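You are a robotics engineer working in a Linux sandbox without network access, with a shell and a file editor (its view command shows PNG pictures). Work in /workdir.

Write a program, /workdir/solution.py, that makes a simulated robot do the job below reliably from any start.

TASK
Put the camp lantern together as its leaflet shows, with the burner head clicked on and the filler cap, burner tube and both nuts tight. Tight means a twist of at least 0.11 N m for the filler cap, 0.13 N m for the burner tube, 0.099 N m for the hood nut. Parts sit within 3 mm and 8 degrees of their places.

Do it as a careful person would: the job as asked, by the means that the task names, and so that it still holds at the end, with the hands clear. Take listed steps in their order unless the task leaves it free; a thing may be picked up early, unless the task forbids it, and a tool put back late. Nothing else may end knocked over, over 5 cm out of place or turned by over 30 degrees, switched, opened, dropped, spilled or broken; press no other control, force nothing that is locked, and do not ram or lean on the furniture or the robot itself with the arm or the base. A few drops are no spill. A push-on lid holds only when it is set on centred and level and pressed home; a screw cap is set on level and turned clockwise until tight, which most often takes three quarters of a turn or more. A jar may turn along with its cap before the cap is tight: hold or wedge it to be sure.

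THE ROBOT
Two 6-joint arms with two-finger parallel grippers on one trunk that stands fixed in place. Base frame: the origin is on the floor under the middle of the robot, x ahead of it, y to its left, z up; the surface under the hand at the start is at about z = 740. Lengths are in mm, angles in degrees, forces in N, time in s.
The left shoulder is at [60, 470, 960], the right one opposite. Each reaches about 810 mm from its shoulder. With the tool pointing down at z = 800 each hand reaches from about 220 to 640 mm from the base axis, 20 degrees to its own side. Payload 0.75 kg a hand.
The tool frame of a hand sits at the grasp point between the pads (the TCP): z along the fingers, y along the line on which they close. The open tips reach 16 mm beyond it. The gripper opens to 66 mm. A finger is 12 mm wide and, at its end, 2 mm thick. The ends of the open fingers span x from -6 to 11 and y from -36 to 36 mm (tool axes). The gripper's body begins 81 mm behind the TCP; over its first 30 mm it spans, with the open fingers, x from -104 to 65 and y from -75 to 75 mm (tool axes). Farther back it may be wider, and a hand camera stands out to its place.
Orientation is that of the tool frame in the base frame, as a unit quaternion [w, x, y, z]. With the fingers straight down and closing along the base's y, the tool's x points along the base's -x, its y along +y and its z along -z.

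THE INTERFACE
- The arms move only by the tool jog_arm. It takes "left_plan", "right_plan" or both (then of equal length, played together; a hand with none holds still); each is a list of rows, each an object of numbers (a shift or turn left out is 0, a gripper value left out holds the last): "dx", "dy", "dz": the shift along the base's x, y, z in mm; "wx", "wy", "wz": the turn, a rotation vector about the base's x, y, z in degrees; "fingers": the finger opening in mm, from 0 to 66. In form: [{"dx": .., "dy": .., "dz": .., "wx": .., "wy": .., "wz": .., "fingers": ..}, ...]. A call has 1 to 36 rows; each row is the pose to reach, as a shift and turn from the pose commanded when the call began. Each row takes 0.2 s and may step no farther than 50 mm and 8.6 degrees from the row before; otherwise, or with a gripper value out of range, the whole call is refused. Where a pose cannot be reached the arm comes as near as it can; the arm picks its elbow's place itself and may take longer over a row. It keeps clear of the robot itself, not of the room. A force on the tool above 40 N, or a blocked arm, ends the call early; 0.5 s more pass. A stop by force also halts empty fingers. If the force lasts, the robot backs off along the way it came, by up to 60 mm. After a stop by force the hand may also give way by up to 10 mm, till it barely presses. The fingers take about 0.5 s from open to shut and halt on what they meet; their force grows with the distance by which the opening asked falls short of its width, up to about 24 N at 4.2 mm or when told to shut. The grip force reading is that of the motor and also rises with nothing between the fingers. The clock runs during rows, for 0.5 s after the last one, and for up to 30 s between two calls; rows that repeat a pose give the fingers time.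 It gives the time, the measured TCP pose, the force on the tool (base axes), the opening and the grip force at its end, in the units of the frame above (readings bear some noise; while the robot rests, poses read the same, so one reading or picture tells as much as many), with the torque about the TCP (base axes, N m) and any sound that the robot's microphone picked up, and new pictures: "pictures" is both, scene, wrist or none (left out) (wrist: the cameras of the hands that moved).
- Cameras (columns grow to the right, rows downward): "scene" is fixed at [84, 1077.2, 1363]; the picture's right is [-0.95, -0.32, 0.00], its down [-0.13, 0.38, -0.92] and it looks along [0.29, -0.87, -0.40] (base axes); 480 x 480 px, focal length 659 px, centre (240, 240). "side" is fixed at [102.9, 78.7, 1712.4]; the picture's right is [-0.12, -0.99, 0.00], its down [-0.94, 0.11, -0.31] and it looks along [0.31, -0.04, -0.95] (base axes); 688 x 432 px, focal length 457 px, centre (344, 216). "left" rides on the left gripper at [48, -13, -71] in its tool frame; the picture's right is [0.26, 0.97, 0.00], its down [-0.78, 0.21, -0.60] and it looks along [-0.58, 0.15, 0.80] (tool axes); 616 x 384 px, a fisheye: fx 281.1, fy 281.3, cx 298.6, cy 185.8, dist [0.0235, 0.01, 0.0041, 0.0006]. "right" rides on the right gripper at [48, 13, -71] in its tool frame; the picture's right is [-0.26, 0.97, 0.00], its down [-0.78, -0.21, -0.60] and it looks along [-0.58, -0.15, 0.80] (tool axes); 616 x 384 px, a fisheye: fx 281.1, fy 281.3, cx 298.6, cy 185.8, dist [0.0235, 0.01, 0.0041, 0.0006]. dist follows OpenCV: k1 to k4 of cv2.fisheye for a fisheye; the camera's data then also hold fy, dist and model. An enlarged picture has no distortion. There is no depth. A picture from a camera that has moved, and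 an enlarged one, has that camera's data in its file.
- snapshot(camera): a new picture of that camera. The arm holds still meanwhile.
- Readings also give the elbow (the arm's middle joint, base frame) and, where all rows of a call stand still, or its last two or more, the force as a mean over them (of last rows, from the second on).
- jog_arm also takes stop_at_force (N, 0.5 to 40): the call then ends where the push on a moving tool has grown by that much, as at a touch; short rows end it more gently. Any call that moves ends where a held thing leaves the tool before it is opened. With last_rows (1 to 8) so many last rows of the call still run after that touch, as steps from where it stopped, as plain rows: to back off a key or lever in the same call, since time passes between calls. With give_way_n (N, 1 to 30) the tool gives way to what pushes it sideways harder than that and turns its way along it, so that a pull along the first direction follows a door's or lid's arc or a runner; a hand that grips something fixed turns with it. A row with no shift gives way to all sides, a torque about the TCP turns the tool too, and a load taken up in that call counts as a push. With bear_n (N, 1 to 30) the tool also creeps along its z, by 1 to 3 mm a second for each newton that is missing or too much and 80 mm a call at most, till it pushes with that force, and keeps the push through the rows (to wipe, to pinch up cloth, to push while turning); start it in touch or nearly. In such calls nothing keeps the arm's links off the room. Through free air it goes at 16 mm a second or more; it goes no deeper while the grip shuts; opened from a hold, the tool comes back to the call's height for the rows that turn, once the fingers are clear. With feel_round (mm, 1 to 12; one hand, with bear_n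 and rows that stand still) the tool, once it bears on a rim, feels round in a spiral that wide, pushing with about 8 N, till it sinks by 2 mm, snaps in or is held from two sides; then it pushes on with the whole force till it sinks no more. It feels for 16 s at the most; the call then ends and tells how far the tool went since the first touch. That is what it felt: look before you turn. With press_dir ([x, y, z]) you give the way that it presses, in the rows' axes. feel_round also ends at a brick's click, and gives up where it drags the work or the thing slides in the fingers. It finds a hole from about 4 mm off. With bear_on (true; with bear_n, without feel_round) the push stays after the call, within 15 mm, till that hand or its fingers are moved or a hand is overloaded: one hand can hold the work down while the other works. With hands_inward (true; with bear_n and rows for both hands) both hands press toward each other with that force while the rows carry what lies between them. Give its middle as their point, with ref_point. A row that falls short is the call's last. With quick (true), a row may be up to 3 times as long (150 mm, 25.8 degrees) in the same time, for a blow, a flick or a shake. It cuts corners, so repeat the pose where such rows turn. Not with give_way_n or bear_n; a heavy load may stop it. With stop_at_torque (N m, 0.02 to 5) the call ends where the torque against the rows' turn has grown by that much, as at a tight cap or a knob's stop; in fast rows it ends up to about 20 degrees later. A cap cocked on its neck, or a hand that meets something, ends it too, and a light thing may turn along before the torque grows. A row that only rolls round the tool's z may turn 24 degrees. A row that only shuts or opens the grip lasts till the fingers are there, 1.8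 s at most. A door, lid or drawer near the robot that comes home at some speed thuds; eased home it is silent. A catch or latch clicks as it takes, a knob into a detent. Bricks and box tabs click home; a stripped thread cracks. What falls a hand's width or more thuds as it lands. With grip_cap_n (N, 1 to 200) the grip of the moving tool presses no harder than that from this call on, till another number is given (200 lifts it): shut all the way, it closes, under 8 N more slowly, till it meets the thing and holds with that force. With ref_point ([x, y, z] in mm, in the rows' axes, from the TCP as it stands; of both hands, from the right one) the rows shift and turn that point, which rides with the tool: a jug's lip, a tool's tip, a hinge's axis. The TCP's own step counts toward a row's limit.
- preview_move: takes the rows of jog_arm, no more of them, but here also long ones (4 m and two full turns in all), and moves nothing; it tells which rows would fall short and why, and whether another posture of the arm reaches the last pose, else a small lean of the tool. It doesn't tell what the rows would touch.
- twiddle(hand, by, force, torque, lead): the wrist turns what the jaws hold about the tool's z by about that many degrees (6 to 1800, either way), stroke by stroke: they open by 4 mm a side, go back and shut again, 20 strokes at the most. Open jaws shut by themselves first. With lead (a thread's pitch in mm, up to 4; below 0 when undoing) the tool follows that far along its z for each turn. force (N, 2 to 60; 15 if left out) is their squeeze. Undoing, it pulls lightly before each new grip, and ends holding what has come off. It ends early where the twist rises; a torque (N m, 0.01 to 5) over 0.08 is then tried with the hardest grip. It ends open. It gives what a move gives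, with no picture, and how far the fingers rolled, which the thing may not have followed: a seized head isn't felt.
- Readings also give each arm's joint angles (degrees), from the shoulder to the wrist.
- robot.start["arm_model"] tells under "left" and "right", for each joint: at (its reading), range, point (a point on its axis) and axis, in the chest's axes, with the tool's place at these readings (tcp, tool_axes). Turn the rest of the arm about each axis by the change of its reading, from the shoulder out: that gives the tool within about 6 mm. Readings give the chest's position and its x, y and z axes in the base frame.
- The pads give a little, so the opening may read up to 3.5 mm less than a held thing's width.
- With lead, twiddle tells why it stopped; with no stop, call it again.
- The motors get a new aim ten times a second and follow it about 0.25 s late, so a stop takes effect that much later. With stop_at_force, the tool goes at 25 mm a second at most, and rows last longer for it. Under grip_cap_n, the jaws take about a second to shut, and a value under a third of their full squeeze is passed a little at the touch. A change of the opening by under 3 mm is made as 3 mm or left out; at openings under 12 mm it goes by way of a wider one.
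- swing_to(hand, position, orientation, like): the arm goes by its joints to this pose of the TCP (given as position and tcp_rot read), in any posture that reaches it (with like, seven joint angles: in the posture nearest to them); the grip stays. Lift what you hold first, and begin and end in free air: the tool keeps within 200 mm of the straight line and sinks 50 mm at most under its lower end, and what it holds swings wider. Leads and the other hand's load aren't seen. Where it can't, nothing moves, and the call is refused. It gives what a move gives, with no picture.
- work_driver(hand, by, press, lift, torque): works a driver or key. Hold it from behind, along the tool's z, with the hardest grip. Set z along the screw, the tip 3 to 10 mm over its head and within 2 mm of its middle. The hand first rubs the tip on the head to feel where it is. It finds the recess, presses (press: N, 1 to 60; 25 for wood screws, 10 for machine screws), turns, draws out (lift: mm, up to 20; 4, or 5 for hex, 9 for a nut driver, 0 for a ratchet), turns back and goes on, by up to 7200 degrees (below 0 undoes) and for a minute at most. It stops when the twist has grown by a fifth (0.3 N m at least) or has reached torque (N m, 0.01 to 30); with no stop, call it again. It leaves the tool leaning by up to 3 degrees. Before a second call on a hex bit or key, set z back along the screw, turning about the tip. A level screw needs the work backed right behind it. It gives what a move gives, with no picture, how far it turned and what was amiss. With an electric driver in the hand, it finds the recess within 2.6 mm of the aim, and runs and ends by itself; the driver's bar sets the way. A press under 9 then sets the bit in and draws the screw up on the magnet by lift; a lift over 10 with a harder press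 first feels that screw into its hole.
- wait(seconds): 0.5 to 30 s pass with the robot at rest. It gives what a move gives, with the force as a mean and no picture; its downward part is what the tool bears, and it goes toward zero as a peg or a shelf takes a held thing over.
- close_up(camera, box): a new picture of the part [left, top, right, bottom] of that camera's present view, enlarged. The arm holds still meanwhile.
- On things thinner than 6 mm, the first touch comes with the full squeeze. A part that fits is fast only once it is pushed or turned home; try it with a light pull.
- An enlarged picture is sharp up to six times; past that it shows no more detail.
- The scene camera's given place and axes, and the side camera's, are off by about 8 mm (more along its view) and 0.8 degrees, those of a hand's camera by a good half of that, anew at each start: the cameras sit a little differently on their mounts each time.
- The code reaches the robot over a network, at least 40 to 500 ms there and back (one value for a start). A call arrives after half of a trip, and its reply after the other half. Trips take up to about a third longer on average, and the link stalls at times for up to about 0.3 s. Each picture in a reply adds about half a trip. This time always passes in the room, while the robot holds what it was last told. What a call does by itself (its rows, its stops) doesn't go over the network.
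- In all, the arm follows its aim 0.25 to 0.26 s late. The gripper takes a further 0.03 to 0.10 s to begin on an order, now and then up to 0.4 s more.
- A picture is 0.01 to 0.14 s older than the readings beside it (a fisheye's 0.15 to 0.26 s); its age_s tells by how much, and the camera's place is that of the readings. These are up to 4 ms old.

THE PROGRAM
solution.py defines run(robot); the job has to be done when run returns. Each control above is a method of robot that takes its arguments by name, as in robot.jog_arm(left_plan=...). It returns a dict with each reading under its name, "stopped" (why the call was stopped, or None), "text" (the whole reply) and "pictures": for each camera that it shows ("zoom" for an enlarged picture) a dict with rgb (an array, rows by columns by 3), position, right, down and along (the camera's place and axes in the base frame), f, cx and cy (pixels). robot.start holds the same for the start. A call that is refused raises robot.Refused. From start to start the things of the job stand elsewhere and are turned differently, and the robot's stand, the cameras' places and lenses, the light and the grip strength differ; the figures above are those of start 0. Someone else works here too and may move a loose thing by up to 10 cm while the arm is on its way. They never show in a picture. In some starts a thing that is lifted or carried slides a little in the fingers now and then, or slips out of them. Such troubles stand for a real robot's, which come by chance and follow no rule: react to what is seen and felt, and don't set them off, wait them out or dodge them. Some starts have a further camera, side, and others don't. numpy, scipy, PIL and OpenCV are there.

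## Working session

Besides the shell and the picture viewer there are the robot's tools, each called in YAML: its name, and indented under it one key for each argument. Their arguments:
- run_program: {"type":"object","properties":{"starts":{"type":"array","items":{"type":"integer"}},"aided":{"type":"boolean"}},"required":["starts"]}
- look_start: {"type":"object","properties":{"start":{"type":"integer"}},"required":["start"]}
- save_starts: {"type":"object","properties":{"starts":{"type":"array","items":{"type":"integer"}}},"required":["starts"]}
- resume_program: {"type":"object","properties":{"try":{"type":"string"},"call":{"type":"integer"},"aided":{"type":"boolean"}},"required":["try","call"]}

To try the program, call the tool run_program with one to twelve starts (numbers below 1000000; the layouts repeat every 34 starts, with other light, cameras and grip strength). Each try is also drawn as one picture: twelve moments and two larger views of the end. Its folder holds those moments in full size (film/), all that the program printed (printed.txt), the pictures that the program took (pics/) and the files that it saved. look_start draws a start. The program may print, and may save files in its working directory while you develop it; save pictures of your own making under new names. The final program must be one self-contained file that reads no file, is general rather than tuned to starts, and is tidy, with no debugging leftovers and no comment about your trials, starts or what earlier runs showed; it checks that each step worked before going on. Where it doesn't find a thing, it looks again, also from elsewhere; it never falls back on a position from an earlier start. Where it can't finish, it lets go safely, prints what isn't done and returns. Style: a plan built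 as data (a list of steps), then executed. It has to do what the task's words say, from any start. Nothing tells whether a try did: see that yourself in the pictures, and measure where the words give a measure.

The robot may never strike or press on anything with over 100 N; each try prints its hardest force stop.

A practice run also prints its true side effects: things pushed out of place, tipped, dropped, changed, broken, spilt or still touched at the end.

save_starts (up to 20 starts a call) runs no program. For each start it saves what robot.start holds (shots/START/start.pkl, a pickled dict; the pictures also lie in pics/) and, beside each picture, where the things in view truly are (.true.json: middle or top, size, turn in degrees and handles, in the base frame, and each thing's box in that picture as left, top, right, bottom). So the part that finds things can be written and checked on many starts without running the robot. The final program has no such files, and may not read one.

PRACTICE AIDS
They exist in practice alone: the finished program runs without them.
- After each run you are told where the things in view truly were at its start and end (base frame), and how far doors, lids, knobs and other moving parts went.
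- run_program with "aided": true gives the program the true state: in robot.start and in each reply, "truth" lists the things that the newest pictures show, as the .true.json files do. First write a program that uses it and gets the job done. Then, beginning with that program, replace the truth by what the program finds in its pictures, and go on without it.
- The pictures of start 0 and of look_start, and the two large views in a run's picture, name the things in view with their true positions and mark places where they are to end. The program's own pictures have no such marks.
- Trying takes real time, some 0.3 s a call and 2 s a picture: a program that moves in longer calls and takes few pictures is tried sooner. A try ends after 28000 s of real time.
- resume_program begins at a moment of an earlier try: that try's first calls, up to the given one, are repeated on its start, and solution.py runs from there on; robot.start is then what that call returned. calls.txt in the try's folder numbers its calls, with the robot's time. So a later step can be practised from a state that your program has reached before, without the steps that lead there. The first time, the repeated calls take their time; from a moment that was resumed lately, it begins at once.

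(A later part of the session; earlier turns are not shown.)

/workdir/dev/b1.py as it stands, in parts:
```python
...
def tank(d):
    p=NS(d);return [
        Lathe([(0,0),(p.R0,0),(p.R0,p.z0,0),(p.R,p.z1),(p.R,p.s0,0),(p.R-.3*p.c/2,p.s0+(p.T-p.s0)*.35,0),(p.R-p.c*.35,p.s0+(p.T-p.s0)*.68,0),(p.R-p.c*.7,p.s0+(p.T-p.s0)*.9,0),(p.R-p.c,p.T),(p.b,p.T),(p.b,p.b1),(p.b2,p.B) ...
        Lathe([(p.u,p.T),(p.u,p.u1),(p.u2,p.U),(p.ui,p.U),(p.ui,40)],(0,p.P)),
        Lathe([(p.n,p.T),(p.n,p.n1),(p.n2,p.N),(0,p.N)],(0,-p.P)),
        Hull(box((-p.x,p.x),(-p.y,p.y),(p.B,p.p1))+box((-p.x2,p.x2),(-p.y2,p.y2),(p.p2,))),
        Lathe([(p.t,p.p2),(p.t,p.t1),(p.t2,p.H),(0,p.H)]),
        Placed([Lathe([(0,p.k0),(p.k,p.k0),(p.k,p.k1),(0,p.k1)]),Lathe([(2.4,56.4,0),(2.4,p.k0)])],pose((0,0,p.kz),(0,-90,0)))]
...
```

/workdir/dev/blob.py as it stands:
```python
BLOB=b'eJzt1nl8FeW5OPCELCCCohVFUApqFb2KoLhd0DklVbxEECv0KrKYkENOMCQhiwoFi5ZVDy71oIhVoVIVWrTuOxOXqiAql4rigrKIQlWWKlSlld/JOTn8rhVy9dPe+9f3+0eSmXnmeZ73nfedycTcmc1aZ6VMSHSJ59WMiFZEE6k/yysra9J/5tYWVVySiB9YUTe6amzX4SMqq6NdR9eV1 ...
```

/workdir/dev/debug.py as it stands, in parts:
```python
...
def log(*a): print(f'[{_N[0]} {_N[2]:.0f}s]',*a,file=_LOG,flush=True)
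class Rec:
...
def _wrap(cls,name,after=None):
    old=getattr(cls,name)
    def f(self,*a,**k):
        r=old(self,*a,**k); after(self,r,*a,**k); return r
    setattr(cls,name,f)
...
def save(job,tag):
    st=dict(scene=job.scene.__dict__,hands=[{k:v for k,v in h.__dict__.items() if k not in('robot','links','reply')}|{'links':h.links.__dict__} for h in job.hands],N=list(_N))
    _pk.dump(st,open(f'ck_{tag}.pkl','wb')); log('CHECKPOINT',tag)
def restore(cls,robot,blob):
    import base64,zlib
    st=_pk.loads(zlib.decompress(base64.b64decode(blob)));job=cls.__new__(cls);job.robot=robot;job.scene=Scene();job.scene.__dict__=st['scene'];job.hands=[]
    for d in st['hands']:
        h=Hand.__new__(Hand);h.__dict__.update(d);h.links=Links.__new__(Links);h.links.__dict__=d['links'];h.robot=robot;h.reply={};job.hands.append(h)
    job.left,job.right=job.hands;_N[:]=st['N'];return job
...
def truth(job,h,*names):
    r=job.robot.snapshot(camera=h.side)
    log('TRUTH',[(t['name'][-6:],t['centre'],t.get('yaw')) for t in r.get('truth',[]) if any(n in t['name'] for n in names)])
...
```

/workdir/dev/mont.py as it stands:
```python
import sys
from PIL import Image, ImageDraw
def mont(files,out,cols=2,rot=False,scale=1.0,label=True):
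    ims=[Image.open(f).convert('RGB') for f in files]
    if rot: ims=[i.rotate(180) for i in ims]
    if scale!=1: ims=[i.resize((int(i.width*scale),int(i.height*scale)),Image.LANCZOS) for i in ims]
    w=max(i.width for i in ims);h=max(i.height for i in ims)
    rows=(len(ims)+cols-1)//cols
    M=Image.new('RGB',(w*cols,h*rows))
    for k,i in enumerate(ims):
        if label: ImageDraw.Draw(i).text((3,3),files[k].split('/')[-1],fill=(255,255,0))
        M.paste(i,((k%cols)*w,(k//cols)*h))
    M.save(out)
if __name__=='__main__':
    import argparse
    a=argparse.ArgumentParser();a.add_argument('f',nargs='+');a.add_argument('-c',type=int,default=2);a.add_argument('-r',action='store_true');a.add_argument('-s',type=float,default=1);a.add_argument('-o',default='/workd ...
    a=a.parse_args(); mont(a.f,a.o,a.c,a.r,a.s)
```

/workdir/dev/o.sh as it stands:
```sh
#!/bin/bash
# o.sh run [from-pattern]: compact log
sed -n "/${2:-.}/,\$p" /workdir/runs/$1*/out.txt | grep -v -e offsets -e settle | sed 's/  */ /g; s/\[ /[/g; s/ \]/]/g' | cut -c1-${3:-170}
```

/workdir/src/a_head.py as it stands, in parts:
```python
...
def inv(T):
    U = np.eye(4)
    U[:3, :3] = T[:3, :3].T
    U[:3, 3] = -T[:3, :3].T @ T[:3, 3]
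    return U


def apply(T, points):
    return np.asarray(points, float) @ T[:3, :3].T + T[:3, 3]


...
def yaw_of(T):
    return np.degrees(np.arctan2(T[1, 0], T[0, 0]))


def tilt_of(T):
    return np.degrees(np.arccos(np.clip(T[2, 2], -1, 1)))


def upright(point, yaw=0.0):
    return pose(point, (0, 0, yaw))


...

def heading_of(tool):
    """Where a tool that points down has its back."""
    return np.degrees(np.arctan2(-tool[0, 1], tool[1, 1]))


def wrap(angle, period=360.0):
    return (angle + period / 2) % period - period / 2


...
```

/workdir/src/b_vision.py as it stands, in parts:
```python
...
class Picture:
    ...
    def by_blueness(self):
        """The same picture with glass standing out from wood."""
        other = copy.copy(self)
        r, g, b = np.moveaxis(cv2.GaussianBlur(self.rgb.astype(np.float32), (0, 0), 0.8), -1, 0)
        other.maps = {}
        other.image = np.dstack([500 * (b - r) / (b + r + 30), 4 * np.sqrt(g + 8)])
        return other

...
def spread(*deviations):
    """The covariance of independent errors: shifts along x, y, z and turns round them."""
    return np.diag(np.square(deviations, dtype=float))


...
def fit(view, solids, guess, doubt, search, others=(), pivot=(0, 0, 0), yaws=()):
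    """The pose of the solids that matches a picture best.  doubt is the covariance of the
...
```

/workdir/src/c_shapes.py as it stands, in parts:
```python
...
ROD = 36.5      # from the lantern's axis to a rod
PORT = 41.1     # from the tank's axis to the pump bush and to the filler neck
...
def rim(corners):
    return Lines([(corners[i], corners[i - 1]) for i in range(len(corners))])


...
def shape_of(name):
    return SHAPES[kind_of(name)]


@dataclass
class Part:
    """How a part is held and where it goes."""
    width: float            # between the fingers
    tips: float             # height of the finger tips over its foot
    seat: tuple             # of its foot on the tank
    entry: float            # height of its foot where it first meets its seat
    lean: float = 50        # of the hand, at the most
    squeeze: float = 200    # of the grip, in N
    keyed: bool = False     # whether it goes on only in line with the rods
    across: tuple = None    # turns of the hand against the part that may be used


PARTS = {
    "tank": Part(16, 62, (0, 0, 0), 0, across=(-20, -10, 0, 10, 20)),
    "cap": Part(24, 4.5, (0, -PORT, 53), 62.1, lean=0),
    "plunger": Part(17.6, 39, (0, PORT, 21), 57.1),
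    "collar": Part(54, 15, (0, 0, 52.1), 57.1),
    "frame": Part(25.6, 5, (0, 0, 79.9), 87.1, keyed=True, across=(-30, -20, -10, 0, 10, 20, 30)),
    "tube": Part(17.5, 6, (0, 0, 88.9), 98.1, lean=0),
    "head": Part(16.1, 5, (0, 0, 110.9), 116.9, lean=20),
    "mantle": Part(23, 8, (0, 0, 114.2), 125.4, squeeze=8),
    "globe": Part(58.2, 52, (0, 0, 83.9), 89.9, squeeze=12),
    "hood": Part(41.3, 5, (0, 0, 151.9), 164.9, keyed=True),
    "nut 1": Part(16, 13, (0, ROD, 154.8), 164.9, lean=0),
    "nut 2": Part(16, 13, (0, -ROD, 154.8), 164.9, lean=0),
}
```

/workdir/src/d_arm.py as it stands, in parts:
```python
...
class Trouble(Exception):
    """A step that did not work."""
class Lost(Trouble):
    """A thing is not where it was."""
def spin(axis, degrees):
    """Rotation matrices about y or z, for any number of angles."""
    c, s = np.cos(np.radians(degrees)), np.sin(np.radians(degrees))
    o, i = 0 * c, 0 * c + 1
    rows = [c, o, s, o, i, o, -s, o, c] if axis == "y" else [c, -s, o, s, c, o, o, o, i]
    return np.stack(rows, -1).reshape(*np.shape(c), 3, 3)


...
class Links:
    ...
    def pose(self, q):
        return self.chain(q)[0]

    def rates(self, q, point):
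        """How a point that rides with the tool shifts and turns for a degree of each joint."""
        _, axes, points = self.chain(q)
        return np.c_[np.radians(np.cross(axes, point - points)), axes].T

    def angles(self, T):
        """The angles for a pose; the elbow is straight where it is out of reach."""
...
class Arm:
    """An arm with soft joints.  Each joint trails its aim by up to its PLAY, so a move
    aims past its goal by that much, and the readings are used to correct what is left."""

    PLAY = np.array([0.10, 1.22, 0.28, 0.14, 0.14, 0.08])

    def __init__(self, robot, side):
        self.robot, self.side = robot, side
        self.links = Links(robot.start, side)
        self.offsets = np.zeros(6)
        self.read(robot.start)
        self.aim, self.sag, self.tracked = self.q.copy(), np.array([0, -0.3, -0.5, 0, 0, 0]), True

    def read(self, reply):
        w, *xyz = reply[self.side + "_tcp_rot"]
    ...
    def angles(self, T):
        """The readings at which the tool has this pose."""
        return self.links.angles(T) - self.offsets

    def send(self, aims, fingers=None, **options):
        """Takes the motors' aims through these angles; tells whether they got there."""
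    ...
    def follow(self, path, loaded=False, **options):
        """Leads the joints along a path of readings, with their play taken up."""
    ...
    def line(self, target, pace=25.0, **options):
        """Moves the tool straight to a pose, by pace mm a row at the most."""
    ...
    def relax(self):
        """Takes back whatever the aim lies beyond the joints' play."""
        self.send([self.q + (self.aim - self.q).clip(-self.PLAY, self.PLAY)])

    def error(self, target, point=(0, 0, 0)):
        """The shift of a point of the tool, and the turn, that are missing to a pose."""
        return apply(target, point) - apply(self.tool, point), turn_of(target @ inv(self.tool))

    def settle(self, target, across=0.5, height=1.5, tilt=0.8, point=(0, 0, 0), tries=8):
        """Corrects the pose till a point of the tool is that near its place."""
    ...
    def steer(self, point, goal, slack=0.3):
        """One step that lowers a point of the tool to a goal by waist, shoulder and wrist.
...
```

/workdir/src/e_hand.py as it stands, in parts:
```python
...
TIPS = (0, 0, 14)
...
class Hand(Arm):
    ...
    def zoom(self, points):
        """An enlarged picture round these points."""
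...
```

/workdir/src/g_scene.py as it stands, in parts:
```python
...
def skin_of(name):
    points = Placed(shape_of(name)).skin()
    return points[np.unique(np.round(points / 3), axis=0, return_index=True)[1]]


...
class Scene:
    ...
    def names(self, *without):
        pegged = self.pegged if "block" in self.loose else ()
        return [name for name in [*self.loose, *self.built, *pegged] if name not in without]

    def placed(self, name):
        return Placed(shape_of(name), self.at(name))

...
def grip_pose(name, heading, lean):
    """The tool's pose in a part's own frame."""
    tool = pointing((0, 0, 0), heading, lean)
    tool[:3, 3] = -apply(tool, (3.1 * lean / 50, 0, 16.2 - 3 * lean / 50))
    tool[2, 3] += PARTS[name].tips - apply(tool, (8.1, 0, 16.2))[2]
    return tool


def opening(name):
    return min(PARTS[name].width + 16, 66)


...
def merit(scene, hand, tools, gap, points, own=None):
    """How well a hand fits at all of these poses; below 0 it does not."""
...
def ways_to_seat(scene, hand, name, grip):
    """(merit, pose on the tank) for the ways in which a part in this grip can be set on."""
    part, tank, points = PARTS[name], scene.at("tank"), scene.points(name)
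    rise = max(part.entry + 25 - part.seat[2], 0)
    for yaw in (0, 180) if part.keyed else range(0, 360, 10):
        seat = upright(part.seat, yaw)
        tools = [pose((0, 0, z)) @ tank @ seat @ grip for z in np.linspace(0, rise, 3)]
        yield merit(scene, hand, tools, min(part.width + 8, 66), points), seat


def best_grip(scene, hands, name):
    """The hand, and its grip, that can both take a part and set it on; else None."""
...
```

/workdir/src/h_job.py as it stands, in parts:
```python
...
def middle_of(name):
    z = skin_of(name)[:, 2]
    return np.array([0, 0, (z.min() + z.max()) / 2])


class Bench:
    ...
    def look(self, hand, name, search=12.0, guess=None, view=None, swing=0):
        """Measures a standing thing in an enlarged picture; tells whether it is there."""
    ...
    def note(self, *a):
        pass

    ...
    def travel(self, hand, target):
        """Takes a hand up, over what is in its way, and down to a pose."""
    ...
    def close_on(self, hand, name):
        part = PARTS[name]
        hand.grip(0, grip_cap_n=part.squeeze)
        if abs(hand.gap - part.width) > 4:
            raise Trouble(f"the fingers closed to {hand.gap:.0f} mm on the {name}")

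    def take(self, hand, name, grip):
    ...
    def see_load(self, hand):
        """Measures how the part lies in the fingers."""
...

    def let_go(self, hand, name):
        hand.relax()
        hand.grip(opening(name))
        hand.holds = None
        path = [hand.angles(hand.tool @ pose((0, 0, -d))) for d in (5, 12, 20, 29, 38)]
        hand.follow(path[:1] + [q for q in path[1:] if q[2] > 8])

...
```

View /workdir/dev/m.png

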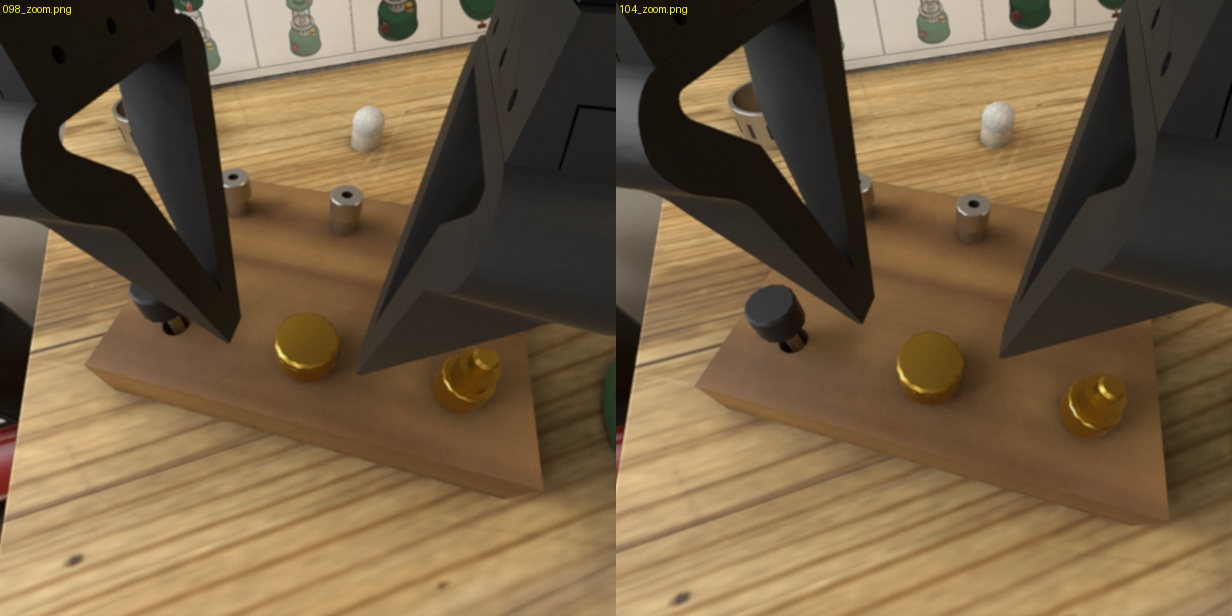

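```bash
cd /workdir
python3 - <<'E'
import re
p='/workdir/src/c_shapes.py'; s=open(p).read()
a=s.index('@dataclass\nclass Part:')
s=s[:a]+'''@dataclass
class Part:
    """How a part is held and where it goes."""
    width: float            # between the fingers
    tips: float             # height of the finger tips over its foot
    seat: tuple             # of its foot on the tank
    gates: tuple            # heights of its foot where it meets a narrow place
    proud: float = 0        # over its seat, before it is screwed or clicked home
    lean: float = 50        # of the hand, at the most
    squeeze: float = 200    # of the grip, in N
    keyed: bool = False     # whether it goes on only in line with the rods
    across: tuple = None    # turns of the hand against the part that may be used


PARTS = {
    "tank": Part(16, 62, (0, 0, 0), (), across=(-20, -10, 0, 10, 20)),
    "cap": Part(23.7, 4.5, (0, -PORT, 53), (62,), proud=4, lean=0),
    "plunger": Part(17.6, 39, (0, PORT, 21), (57,)),
    "collar": Part(54, 15, (0, 0, 52), (98, 57)),
    "frame": Part(25.6, 5, (0, 0, 79.9), (98, 87.3), keyed=True,
                  across=(-30, -20, -10, 0, 10, 20, 30)),
    "tube": Part(17.5, 4, (0, 0, 88.9), (98,), proud=4, lean=0),
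    "head": Part(16.1, 5, (0, 0, 110.9), (116.9,), proud=2, lean=20),
    "mantle": Part(23, 8, (0, 0, 114.2), (125.4,), squeeze=14),
    "globe": Part(58.2, 52, (0, 0, 83.9), (164.9, 89.9), squeeze=16),
    "hood": Part(41.3, 5, (0, 0, 151.9), (164.9,), keyed=True),
    "nut 1": Part(16, 13, (0, ROD, 154.8), (164.9,), proud=4, lean=0),
    "nut 2": Part(16, 13, (0, -ROD, 154.8), (164.9,), proud=4, lean=0),
}
'''
open(p,'w').write(s)

p='/workdir/src/a_head.py'; s=open(p).read()
a=s.index('def heading_of'); b=s.index('def wrap')
open(p,'w').write(s[:a]+s[b:])

p='/workdir/src/g_scene.py'; s=open(p).read()
s=s.replace('''def opening(name):
    return min(PARTS[name].width + 16, 66)
''','''def opening(name, by=16):
    return min(PARTS[name].width + by, 66)
''')
s=s.replace("rise = max(part.entry + 25 - part.seat[2], 0)","rise = part.gates[0] + 25 - part.seat[2]")
s=s.replace("yield merit(scene, hand, tools, min(part.width + 8, 66), points), seat","yield merit(scene, hand, tools, opening(name, 8), points), seat")
open(p,'w').write(s)

p='/workdir/src/h_job.py'; s=open(p).read()
a=s.index('    def let_go(')
s=s[:a]+'''    def let_go(self, hand, name, by=16):
        hand.relax()
        hand.grip(opening(name, by))
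        hand.holds = None
        path = [hand.angles(hand.tool @ pose((0, 0, -d))) for d in (5, 12, 20, 29, 38)]
        hand.follow(path[:1] + [q for q in path[1:] if q[2] > 8])
'''
open(p,'w').write(s)

p='/workdir/src/d_arm.py'; s=open(p).read()
s=s.replace('''    def error(self, target''','''    def bear(self, force):
        """Lets the shoulder press the tool down with about this force."""
        rate = abs(self.links.rates(self.q, self.tool[:3, 3])[2, 1])
        aim = self.aim.copy()
        aim[1] = self.q[1] + self.PLAY[1] + force / self.STIFFNESS / rate
        self.send([aim])

    def roll(self, angle, pace=7.0, **options):
        """Turns the tool about its own axis; tells whether it got all the way."""
        count = int(abs(angle) / pace) + 1
        return self.send([self.aim + np.eye(6)[5] * angle * k / count
                          for k in range(1, count + 1)], **options)

    def twist(self):
        """The torque with which the tool is turned clockwise."""
        return -self.torque @ self.tool[:3, 2]

    def error(self, target''')
s=s.replace('''0.14, 0.14, 0.08])
''','''0.14, 0.14, 0.08])
    STIFFNESS = 1.2     # N for each mm by which the shoulder aims into what it presses on
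''')
open(p,'w').write(s)
E
cat > src/i_build.py <<'E'


# ------------------------------------------------------ putting it together

# Offsets at which a part that stands on a rim is tried, in turn.
SEEK = [radius * spin("z", 360 * k / count)[:2, 0]
        for radius, count in ((0, 1), (1.2, 6), (2.3, 8)) for k in range(count)]


class Assembly(Bench):
    """The steps of the job."""

    def foot(self, hand):
        """The pose of the held part on the tank."""
        return inv(self.scene.at("tank")) @ hand.tool @ hand.held

    def lower(self, hand, goal):
        """One step of the held part's foot toward a point on the tank; gives its height."""
        hand.steer(hand.held[:3, 3], apply(self.scene.at("tank"), goal))
        return self.foot(hand)[2, 3]

    def feed(self, hand, name, gate):
        """Lowers the held part through a narrow place, feeling round if it stands on the rim."""
        place = np.array(PARTS[name].seat[:2], float)
        for over in (3, 2, 1, 0, -1, -2, -3.5, -5):
            height = self.lower(hand, (*place, gate + over))
        for offset in np.repeat(SEEK, 2, 0):
            if height < gate - 3:
                return
            height = self.lower(hand, (*(place + offset), gate - 5.5))
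        raise Trouble(f"the {name} does not go in")

    def set_on(self, hand, name):
        """Brings the held part over its seat and down onto it."""
        scene, part = self.scene, PARTS[name]
        _, seat = max(ways_to_seat(scene, hand, name, inv(hand.held)), key=lambda way: way[0])

        def tool(height):
            return scene.at("tank") @ pose((0, 0, height - seat[2, 3])) @ seat @ inv(hand.held)

        self.travel(hand, tool(part.gates[0] + 22))
        if not self.look(hand, "tank", 12):
            raise Lost("tank")
        self.see_load(hand)
        for gate in part.gates:
            hand.line(tool(gate + 9), 6)
            self.look(hand, "tank", 3)
            hand.line(tool(gate + 4), 3)
            self.feed(hand, name, gate)
        rest = seat[2, 3] + part.proud
        if self.foot(hand)[2, 3] > rest + 9:
            hand.line(tool(rest + 4), 3, loaded=True)
        for _ in range(6):
            before = self.foot(hand)[2, 3]
            if self.lower(hand, (*seat[:2, 3], max(before, rest) - 3)) > before - 0.4:
                break

    def see_seat(self, hand, name):
        """Measures how a part sits on the tank; gives the fit of its pose there."""
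        scene, part = self.scene, PARTS[name]
        self.look(hand, "tank", 6)
        at = scene.at(name)
        points = apply(at, skin_of(name))
        view = hand.zoom(np.vstack([points + 7 * s * a for s in (-1, 1) for a in np.eye(3)]))
        if name == "globe":
            view = view.by_blueness()
        others = [scene.placed(n) for n in scene.names(name)]
        found = fit(view, shape_of(name), at, spread(0.5, 0.5, 4, 1.5, 1.5, 2 if part.keyed else 0.1),
                    6, others, middle_of(name))
        self.note("seat " + name, view, shape_of(name), others, found)
        found.at = inv(scene.at("tank")) @ found.at
        return found

    def release(self, hand, name):
        self.scene.built[name] = upright((*PARTS[name].seat[:2], self.foot(hand)[2, 3]),
                                         yaw_of(self.foot(hand)))
        self.let_go(hand, name, 8)

    def stroke_of(self, hand, name):
        """The widest range of headings through which the hand can turn a part on the tank."""
        scene, part = self.scene, PARTS[name]
        at, points = scene.at("tank") @ pose(part.seat), scene.points(name)
        best, first, before = (0, 0), None, None
        for heading in range(360, -365, -5):
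            tool = at @ grip_pose(name, heading, 0)
            fits = min(merit(scene, hand, [tool], gap, points)
                       for gap in (part.width, opening(name, 8))) > 0
            first = None if not fits else heading if first is None else first
            if fits and first - heading > best[0] - best[1]:
                best = first, heading
        return best

    def regrip(self, hand, name, heading, by_sight):
        """Opens the fingers, turns them back to a heading and takes hold of the part again."""
        scene = self.scene
        hand.relax()
        hand.grip(opening(name, 8))
        hand.holds = None

        def target():
            return scene.at("tank") @ pose(scene.built[name][:3, 3]) @ grip_pose(name, heading, 0)

        hand.roll(hand.angles(target())[5] - hand.q[5])
        if by_sight:
            self.look(hand, "tank", 6, swing=10)
        hand.settle(target(), 0.6, 2.0, 1.2, TIPS, 4)
        self.close_on(hand, name)

    def screw(self, hand, name):
        """Turns a part that is set on, stroke by stroke, till it seats."""
        scene, part = self.scene, PARTS[name]
        first, last = self.stroke_of(hand, name)
        scene.built[name] = pose((*part.seat[:2], self.foot(hand)[2, 3]))
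        turned, seen = 0, -100
        while turned < 2500:
            self.regrip(hand, name, first, turned - seen > 80)
            seen = turned if turned - seen > 80 else seen
            hand.bear(2)
            before = hand.q[5]
            free = hand.roll(first - last, stop_at_torque=0.08)
            turned += hand.q[5] - before
            scene.built[name][2, 3] = part.seat[2] + part.proud * max(1 - turned / 1100, 0)
            self.trace(hand, name, turned)
            if not free:
                return first, last

    def trace(self, *a):
        pass
E
cat >> dev/debug.py <<'E'
def _lower(s,r,h,goal):
    p=s.foot(h); log('   to',np.round(np.array(goal)-(*PARTS[h.holds].seat[:2],0),1),'->',np.round(p[:3,3]-(*PARTS[h.holds].seat[:2],0),1),'tilt',np.round(p[:2,2]*57.3,1),'yaw %.1f'%yaw_of(p),'Fz',h.force[2])
_wrap(Assembly,'lower',_lower)
_wrap(Assembly,'stroke_of',lambda s,r,*a:log('stroke',r))
_wrap(Assembly,'see_seat',lambda s,r,h,n:log('SEAT',n,r.at[:3,3],'tilt',r.at[:2,2]*57.3,'yaw %.1f'%yaw_of(r.at),'share %.2f'%r.share))
SHORT={'cap':'er cap','nut 1':'nut','nut 2':'nut','tank':'n tank'}
def _trace(s,h,name,turned):
    log('turned %.0f twist %.2f lag %.2f Fz %.1f'%(turned,h.twist(),h.aim[5]-h.q[5],h.force[2]),'tips',apply(inv(s.scene.at('tank'))@h.tool,(0,0,16.2))-(*PARTS[name].seat[:2],0))
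    if 'truth' in s.robot.start: truth(s,h,SHORT.get(name,name),'tank')
Assembly.trace=_trace
E
cat > dev/x4.py <<'E'
def tighten(job,hand,name,n=6,step=4):
    hand.bear(6)
    q=hand.q[5]
    for k in range(n):
        hand.roll(step,2); hand.read(job.robot.wait(seconds=0.5)); job.trace(hand,name,hand.q[5]-q)
def step(job,name):
    log('=========',name)
    hand,grip=best_grip(job.scene,job.hands,name); log('grip',hand.side,'lean',180-tilt_of(grip))
    job.take(hand,name,grip); save(job,'has_'+name)
    job.set_on(hand,name); save(job,'on_'+name)
    if name in('cap','tube','nut 1','nut 2'):
        job.screw(hand,name); save(job,'seated_'+name); tighten(job,hand,name)
        job.scene.built[name]=pose(PARTS[name].seat); job.let_go(hand,name,8)
    else: job.release(hand,name)
    job.see_seat(hand,name); truth(job,hand,SHORT.get(name,name),'tank'); save(job,'done_'+name)
def run(robot):
    robot=Rec(robot); job=restore(Assembly,robot,BLOB)
    try:
        for name in ('cap','plunger','collar','frame'): step(job,name)
    except Exception: log(_tb.format_exc()); print(_tb.format_exc()[-300:])
E
python3 dev/ck.py 025_start1 slid; dev/build.sh dev/debug.py dev/blob.py dev/x4.py
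```

```text
025_start1 call 76
1627 solution.py
```

resume_program:
  try: "025_start1"
  call: 76
  aided: true

```text
start 1: the program ran to its end; ended at 541 s after 331 calls; force stops 1, the hardest at 43 N; side effects: lantern frame is still touched; picture: runs/031_start1/film.png
truly, at the start (base frame, mm): pump plunger middle [414.0, 252.0, 770.0], turned -123.0 degrees; slotted collar middle [618.0, 252.0, 754.0], turned -97.0 degrees; lantern frame middle [461.0, -133.0, 782.0], turned -63.0 degrees; hard mantle middle [558.0, 97.0, 754.0], turned -71.0 degrees; glass globe middle [596.0, -284.0, 774.0], turned -98.0 degrees; lantern hood middle [589.0, -169.0, 748.0], turned -103.0 degrees; filler cap middle [383.0, 203.0, 774.0], turned -123.0 degrees; burner tube middle [352.0, 154.0, 781.0], turned -123.0 degrees; burner head middle [416.0, 113.0, 774.0], turned -123.0 degrees; hood nut middle [478.0, 211.0, 777.0], turned -123.0 degrees; hood nut middle [447.0, 162.0, 777.0], turned -123.0 degrees; drilled parts block middle [415.0, 183.0, 757.0], turned -123.0 degrees; lantern tank middle [523.0, 0.0, 789.0], turned -90.0 degrees
truly, at the end (base frame, mm): pump plunger middle [310.0, 84.0, 786.0], turned 155.0 degrees; slotted collar middle [293.0, 47.0, 806.0], turned -165.0 degrees; lantern frame middle [489.0, -104.0, 783.0], turned -94.0 degrees; hard mantle middle [558.0, 97.0, 754.0], turned -71.0 degrees; glass globe middle [596.0, -284.0, 774.0], turned -98.0 degrees; lantern hood middle [589.0, -169.0, 748.0], turned -103.0 degrees; filler cap middle [275.0, 10.0, 800.0], turned 175.0 degrees; burner tube middle [352.0, 154.0, 781.0], turned -123.0 degrees; burner head middle [416.0, 113.0, 774.0], turned -123.0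 degrees; hood nut middle [478.0, 211.0, 777.0], turned -123.0 degrees; hood nut middle [447.0, 162.0, 777.0], turned -123.0 degrees; lantern tank middle [287.0, 50.0, 789.0], turned -115.0 degrees; friction plate middle [460.0, -438.0, 754.0], turned -76.0 degrees; drilled parts block middle [415.0, 183.0, 757.0], turned -123.0 degrees; friction plate middle [605.0, -438.0, 754.0], turned -62.0 degrees; lantern leaflet middle [790.0, 52.0, 873.0], turned -88.0 degrees
~^^^^^^^^^^^^^^^^
  File "solution.py", line 1324, in take
    self.close_on(hand, name)
    ~~~~~~~~~~~~~^^^^^^^^^^^^
  File "solution.py", line 1319, in close_on
    raise Trouble(f"the fingers closed to {hand.gap:.0f} mm on the {name}")
<run_path>.Trouble: the fingers closed to 0 mm on the frame
```

```bash
cd /workdir; dev/o.sh 031 . 150 | grep -v -e 'grip [0-9]' -e 'look tank' -e 'look block'
```

```text
[76 98s] ========= cap
[76 98s] grip left lean 0.0
[82 107s] look cap share 0.72 n 331 at [380.79 197.29 766.94] -33.7 step [-0.06 -0.1 -0.06 0.02 -0.02 -0.02]
[87 111s] look cap share 0.69 n 324 at [380.36 198. 766.87] -33.7 step [-0.21 0.05 -0.13 0.03 -0.01 -0.03]
[96 123s] look held cap share 0.76 n 273 at [380.29 198.13 791.48] -33.8 step 
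[96 123s] held cap [-0.79 0.02 16.45] [-0.06 -0.32 -57.3]
[96 123s] CHECKPOINT has_cap
[102 136s] look held cap share 0.80 n 274 at [280.74 0.23 819.37] -88.8 step 
[102 136s] held cap [-0.92 0.09 16.58] [-0.04 -0.3 -57.3]
[107 142s] to [0. 0. 65.] -> [0. -0.4 66.] tilt [0.3 -0.] yaw -70.1 Fz 1.0
[108 143s] to [0. 0. 64.] -> [1.2 -1.4 65.2] tilt [-0.1 0.3] yaw -70.1 Fz 1.3
[109 144s] to [0. 0. 63.] -> [-0.9 0.8 64.] tilt [0.5 -0.3] yaw -70.1 Fz 0.1
[110 145s] to [0. 0. 62.] -> [-0.3 -0.1 62.1] tilt [0.4 -0.1] yaw -70.1 Fz 1.3
[111 146s] to [0. 0. 61.] -> [0. -0.2 61.4] tilt [0.4 -0.1] yaw -70.1 Fz 1.4
[112 147s] to [0. 0. 60.] -> [0.7 -1.3 61.2] tilt [0.2 0.1] yaw -70.0 Fz 2.6
[113 148s] to [0. 0. 58.5] -> [0.8 -1.3 61.1] tilt [0.2 0.1] yaw -70.0 Fz 3.1
[114 149s] to [0. 0. 57.] -> [0.3 0.5 59.] tilt [0.5 -0.1] yaw -70.0 Fz 1.2
[115 150s] to [0. 0. 56.5] -> [0.1 0.6 58.7] tilt [0.7 -0.2] yaw -70.1 Fz 1.6
[116 151s] to [0. 0. 55.7] -> [-0.3 0.3 57.7] tilt [0.7 -0.2] yaw -70.1 Fz 1.2
[117 152s] to [0. 0. 54.7] -> [-0.6 0.7 56.4] tilt [0.7 -0.5] yaw -70.0 Fz 1.9
[118 153s] to [0. 0. 54.] -> [-0.6 0.7 56.4] tilt [0.7 -0.5] yaw -70.0 Fz 3.9
[118 153s] CHECKPOINT on_cap
[118 153s] stroke (315, 225)
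[130 170s] turned 89 twist 0.06 lag 0.60 Fz 2.3 tips [-2.39 0.37 59.95]
[131 170s] TRUTH [('er cap', [280.0, 0.0, 804.0], 91.0), ('n tank', [288.0, 41.0, 789.0], -110.0)]
[143 189s] turned 179 twist 0.01 lag 0.86 Fz 4.8 tips [-0.98 0.4 59.21]
[144 189s] TRUTH [('er cap', [280.0, 0.0, 803.0], 2.0), ('n tank', [288.0, 41.0, 789.0], -110.0)]
[156 207s] turned 268 twist 0.09 lag 0.30 Fz 5.4 tips [-0.42 -0.07 61.6]
[157 207s] TRUTH [('er cap', [280.0, 2.0, 803.0], -88.0), ('n tank', [287.0, 43.0, 789.0], -110.0)]
[169 226s] turned 357 twist 0.08 lag 0.52 Fz 5.1 tips [0.96 1.74 58.45]
[170 226s] TRUTH [('er cap', [281.0, 2.0, 803.0], -176.0), ('n tank', [288.0, 43.0, 789.0], -110.0)]
[180 241s] turned 447 twist 0.03 lag 0.31 Fz 3.3 tips [-1.9 1.19 61.15]
[181 241s] TRUTH [('er cap', [280.0, 3.0, 802.0], 95.0), ('n tank', [288.0, 44.0, 789.0], -111.0)]
[191 257s] turned 537 twist 0.05 lag 0.11 Fz 5.2 tips [-0.96 0.39 59.03]
[192 257s] TRUTH [('er cap', [279.0, 3.0, 802.0], 5.0), ('n tank', [288.0, 44.0, 789.0], -111.0)]
[204 275s] turned 626 twist 0.05 lag 1.07 Fz 2.7 tips [-0.57 0.29 60.36]
[205 275s] TRUTH [('er cap', [279.0, 4.0, 801.0], -83.0), ('n tank', [288.0, 45.0, 789.0], -111.0)]
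[216 292s] turned 715 twist 0.06 lag 0.57 Fz 2.5 tips [-0.91 0.75 56.96]
[217 292s] TRUTH [('er cap', [279.0, 4.0, 801.0], -172.0), ('n tank', [288.0, 45.0, 789.0], -111.0)]
[227 309s] turned 805 twist 0.04 lag 0.41 Fz 3.0 tips [-1.61 0.72 59.55]
[228 309s] TRUTH [('er cap', [278.0, 6.0, 801.0], 99.0), ('n tank', [287.0, 47.0, 789.0], -112.0)]
[238 324s] turned 894 twist 0.04 lag 0.44 Fz 3.1 tips [-1.59 0.16 57.73]
[239 324s] TRUTH [('er cap', [277.0, 7.0, 800.0], 9.0), ('n tank', [287.0, 47.0, 789.0], -112.0)]
[248 339s] turned 984 twist 0.04 lag 0.30 Fz 5.2 tips [-2.56 0.87 57.1]
[249 339s] TRUTH [('er cap', [276.0, 9.0, 800.0], -81.0), ('n tank', [286.0, 49.0, 789.0], -113.0)]
[261 358s] stopped jog_arm stopped in row 13 (left hand): the torque grew by the amount asked; the commanded pose is now the measured one
[261 358s] turned 1068 twist -0.12 lag 0.00 Fz 0.5 tips [-0.59 1.57 59.15]
[262 358s] TRUTH [('er cap', [275.0, 10.0, 800.0], -166.0), ('n tank', [286.0, 50.0, 789.0], -114.0)]
[262 358s] CHECKPOINT seated_cap
[265 361s] turned 3 twist 0.15 lag 1.54 Fz 9.6 tips [-0.6 1.46 59.14]
[266 361s] TRUTH [('er cap', [275.0, 10.0, 800.0], -169.0), ('n tank', [286.0, 50.0, 789.0], -114.0)]
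[268 364s] turned 6 twist 0.18 lag 1.87 Fz 10.2 tips [-0.63 1.38 59.06]
[269 364s] TRUTH [('er cap', [275.0, 9.0, 800.0], -172.0), ('n tank', [286.0, 50.0, 789.0], -114.0)]
[271 366s] turned 11 twist 0.15 lag 1.72 Fz 9.5 tips [-0.51 1.34 59.07]
[272 366s] TRUTH [('er cap', [275.0, 9.0, 800.0], -176.0), ('n tank', [286.0, 50.0, 789.0], -114.0)]
[274 369s] turned 14 twist 0.22 lag 1.94 Fz 10.4 tips [-0.48 1.26 59.07]
[275 369s] TRUTH [('er cap', [275.0, 9.0, 800.0], -180.0), ('n tank', [286.0, 50.0, 789.0], -114.0)]
[277 371s] turned 18 twist 0.17 lag 1.99 Fz 10.8 tips [-0.45 1.22 58.86]
[278 371s] TRUTH [('er cap', [275.0, 9.0, 800.0], 177.0), ('n tank', [286.0, 50.0, 789.0], -114.0)]
[280 374s] turned 22 twist 0.27 lag 2.12 Fz 11.3 tips [-0.34 1.43 58.77]
[281 374s] TRUTH [('er cap', [275.0, 10.0, 800.0], 175.0), ('n tank', [287.0, 50.0, 789.0], -115.0)]
[288 381s] look seat cap share 0.71 n 324 at [269.35 6.47 792.69] -24.5 step 
[288 381s] SEAT cap [-1.86 -39.15 52.69] tilt [-1.07 0.58] yaw 0.0 share 0.71
[289 381s] TRUTH [('er cap', [275.0, 11.0, 800.0], 175.0), ('n tank', [287.0, 51.0, 789.0], -115.0)]
[289 381s] CHECKPOINT done_cap
[289 381s] ========= plunger
[289 381s] grip left lean 0.0
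[296 396s] look plunger share 0.73 n 182 at [411.1 248.2 745.16] -33.5 step [-0.13 0.03 0.16 0.06 0.01 -0.04]
[302 405s] look held plunger share 0.82 n 181 at [410.11 248.38 793.28] -33.5 step 
[302 405s] held plunger [-0.34 -0.1 15.25] [-0.35 1.67 -57.27]
[302 405s] CHECKPOINT has_plunger
[307 414s] look held plunger share 0.77 n 182 at [302.8 79.02 816.11] -113.9 step 
[307 414s] held plunger [-0.23 -0.15 15.12] [-0.54 1.67 -57.27]
[312 420s] to [0. 0. 60.] -> [-0. 0.2 60.1] tilt [0.1 -0.2] yaw -90.5 Fz 1.9
[313 421s] to [0. 0. 59.] -> [-0. 0. 59.2] tilt [0.2 -0.1] yaw -90.4 Fz 2.5
[314 422s] to [0. 0. 58.] -> [-0.1 -0.1 58.3] tilt [0.2 -0.1] yaw -90.4 Fz 3.1
[315 423s] to [0. 0. 57.] -> [0. 0.2 57.4] tilt [0.2 -0.1] yaw -90.4 Fz 2.5
[316 424s] to [0. 0. 56.] -> [0.8 -0.3 56.6] tilt [-0. 0.1] yaw -90.4 Fz 3.2
[317 425s] to [0. 0. 55.] -> [0.5 0.1 56.3] tilt [0. -0.1] yaw -90.4 Fz 2.9
[318 426s] to [0. 0. 53.5] -> [0.7 0.1 55.9] tilt [-0. 0.1] yaw -90.5 Fz 6.7
[319 427s] to [0. 0. 52.] -> [-0.5 0.4 53.2] tilt [0.3 -0.1] yaw -90.5 Fz 2.5
[321 431s] to [0. 0. 23.4] -> [-0.9 0.3 24.9] tilt [0. -0.1] yaw -90.2 Fz 4.4
[322 432s] to [0. 0. 21.9] -> [-0.9 0.3 24.4] tilt [0. -0.1] yaw -90.2 Fz 2.6
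[323 433s] to [0. 0. 21.4] -> [-0.7 0.5 23.3] tilt [-0. -0.2] yaw -90.2 Fz 4.4
[324 434s] to [0. 0. 20.3] -> [-0.6 0.3 22.6] tilt [-0. -0.2] yaw -90.2 Fz 3.9
[325 435s] to [0. 0. 19.6] -> [-0.8 0.5 21.4] tilt [0.1 -0.2] yaw -90.2 Fz 4.7
[326 436s] to [0. 0. 18.4] -> [-0.4 0.2 21.3] tilt [-0. -0.2] yaw -90.2 Fz 10.9
[326 436s] CHECKPOINT on_plunger
[333 444s] look seat plunger share 0.73 n 186 at [304.54 79.91 761.85] -115.5 step 
[333 444s] SEAT plunger [-0.02 41.06 21.85] tilt [-0.1 -0.15] yaw -90.2 share 0.73
[334 444s] TRUTH [('lunger', [310.0, 85.0, 786.0], 155.0), ('n tank', [287.0, 51.0, 789.0], -115.0)]
[334 444s] CHECKPOINT done_plunger
[334 444s] ========= collar
[334 444s] grip left lean 20.0
[338 451s] look collar share 0.83 n 722 at [615.57 247.96 741.75] 0.4 step [-5.91 6.14 1.75 -0.34 -0.27 0.38]
[341 454s] look collar share 0.80 n 686 at [615.25 248.26 740.28] 0.0 step [0.04 -0.02 0.28 -0.02 -0.04 0.]
[349 465s] look held collar share 0.84 n 725 at [614.77 247.69 764.23] 0.1 step 
[349 465s] held collar [2.32 -0.09 17.9] [-19.39 0.15 -53.92]
[349 465s] CHECKPOINT has_collar
[354 474s] look held collar share 0.86 n 726 at [286.24 42.21 867.38] -65.0 step 
[354 474s] held collar [2.34 -0.16 17.9] [-19.39 0.14 -53.92]
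[359 480s] to [0. 0. 101.] -> [-0.5 0.6 98.6] tilt [0.6 -0.1] yaw -40.1 Fz 2.6
[360 482s] to [0. 0. 100.] -> [-1. 0.9 96.9] tilt [0.7 -0.1] yaw -40.1 Fz 3.0
[361 482s] to [0. 0. 99.] -> [-1.6 1.3 94.4] tilt [1. -0.3] yaw -40.2 Fz 0.9
[362 484s] to [0. 0. 98.] -> [1.5 -0.8 95.5] tilt [-0.1 0.] yaw -40.1 Fz 2.7
[363 484s] to [0. 0. 97.] -> [-1. -1. 94.2] tilt [0.5 0.1] yaw -40.0 Fz 2.5
[364 486s] to [0. 0. 96.] -> [-1.7 0.3 92.6] tilt [0.9 -0.] yaw -40.0 Fz 1.5
[365 487s] to [0. 0. 94.5] -> [1. 0.7 92.2] tilt [0.3 -0.1] yaw -39.8 Fz 2.7
[366 488s] to [0. 0. 93.] -> [0.6 0.9 91.6] tilt [0.3 -0.2] yaw -39.7 Fz 1.7
[371 494s] to [0. 0. 60.] -> [2.1 -1.1 60.7] tilt [-0.5 0.1] yaw -40.1 Fz 1.1
[372 495s] to [0. 0. 59.] -> [-1.8 -0.3 58.1] tilt [0.5 -0.1] yaw -40.1 Fz 1.1
[373 496s] to [0. 0. 58.] -> [1.1 -0.7 58.6] tilt [-0.2 0.1] yaw -40.3 Fz 2.3
[374 497s] to [0. 0. 57.] -> [1. -0.5 58.4] tilt [-0. 0.1] yaw -40.0 Fz 2.4
[375 498s] to [0. 0. 56.] -> [-0.8 0.5 55.6] tilt [0.4 -0.3] yaw -40.2 Fz 1.5
[376 499s] to [0. 0. 55.] -> [-0.7 0.2 53.8] tilt [0.6 -0.2] yaw -40.1 Fz 2.1
[377 500s] to [0. 0. 53.5] -> [0.1 -0.1 52.8] tilt [0.5 -0.2] yaw -40.2 Fz 2.1
[378 501s] to [0. 0. 52.] -> [0. -0.5 52.2] tilt [0.4 -0.2] yaw -40.2 Fz 6.4
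[379 502s] to [0. 0. 49.2] -> [0.1 -0.5 52.1] tilt [0.4 -0.2] yaw -40.2 Fz 8.0
[379 502s] CHECKPOINT on_collar
[386 509s] look seat collar share 0.80 n 734 at [286.82 43.15 792.23] -66.0 step 
[386 509s] SEAT collar [0.23 -0.41 52.23] tilt [0.19 -0.09] yaw -40.2 share 0.80
[387 509s] TRUTH [('collar', [293.0, 47.0, 806.0], -165.0), ('n tank', [287.0, 50.0, 789.0], -115.0)]
[387 509s] CHECKPOINT done_collar
[387 509s] ========= frame
[387 509s] grip right lean 0.0
[392 522s] look frame share 0.83 n 453 at [467.13 -137.65 740.44] 23.5 step [12.23 -0.56 0.44 0.12 -0.22 -2.11]
[395 525s] look frame share 0.82 n 500 at [472.62 -133.43 740.21] 15.7 step [5.69 4.32 0.21 -0.03 -0.04 -7.78]
[398 528s] look frame share 0.82 n 503 at [479.29 -129.98 739.93] 9.5 step [7.11 3.8 -0.07 -0.04 -0.01 -6.16]
[405 539s] stopped jog_arm stopped in row 3 (right hand): the force on the tool passed its limit at 43 N (the readings are from after the stop); the c
[407 541s] Traceback (most recent call last):
 File "solution.py", line 1626, in run
 for name in ('cap','plunger','collar','frame'): step(job,name)
 ~~~~^^^^^^^^^^
 File "solution.py", line 1616, in step
 job.take(hand,name,grip); save(job,'has_'+name)
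 ~~~~~~~~^^^^^^^^^^^^^^^^
 File "solution.py", line 1324, in take
 self.close_on(hand, name)
 ~~~~~~~~~~~~~^^^^^^^^^^^^
 File "solution.py", line 1319, in close_on
 raise Trouble(f"the fingers closed to {hand.gap:.0f} mm on the {name}")
<run_path>.Trouble: the fingers closed to 0 mm on the frame
```

```bash
cd /workdir; d=runs/031_start1; python3 dev/mont.py $d/v0392_frame.jpg $d/v0398_frame.jpg $d/v0302_held_plunger.jpg $d/v0386_seat_collar.jpg -c 2 -s 0.8
```

```text
(no output)
```

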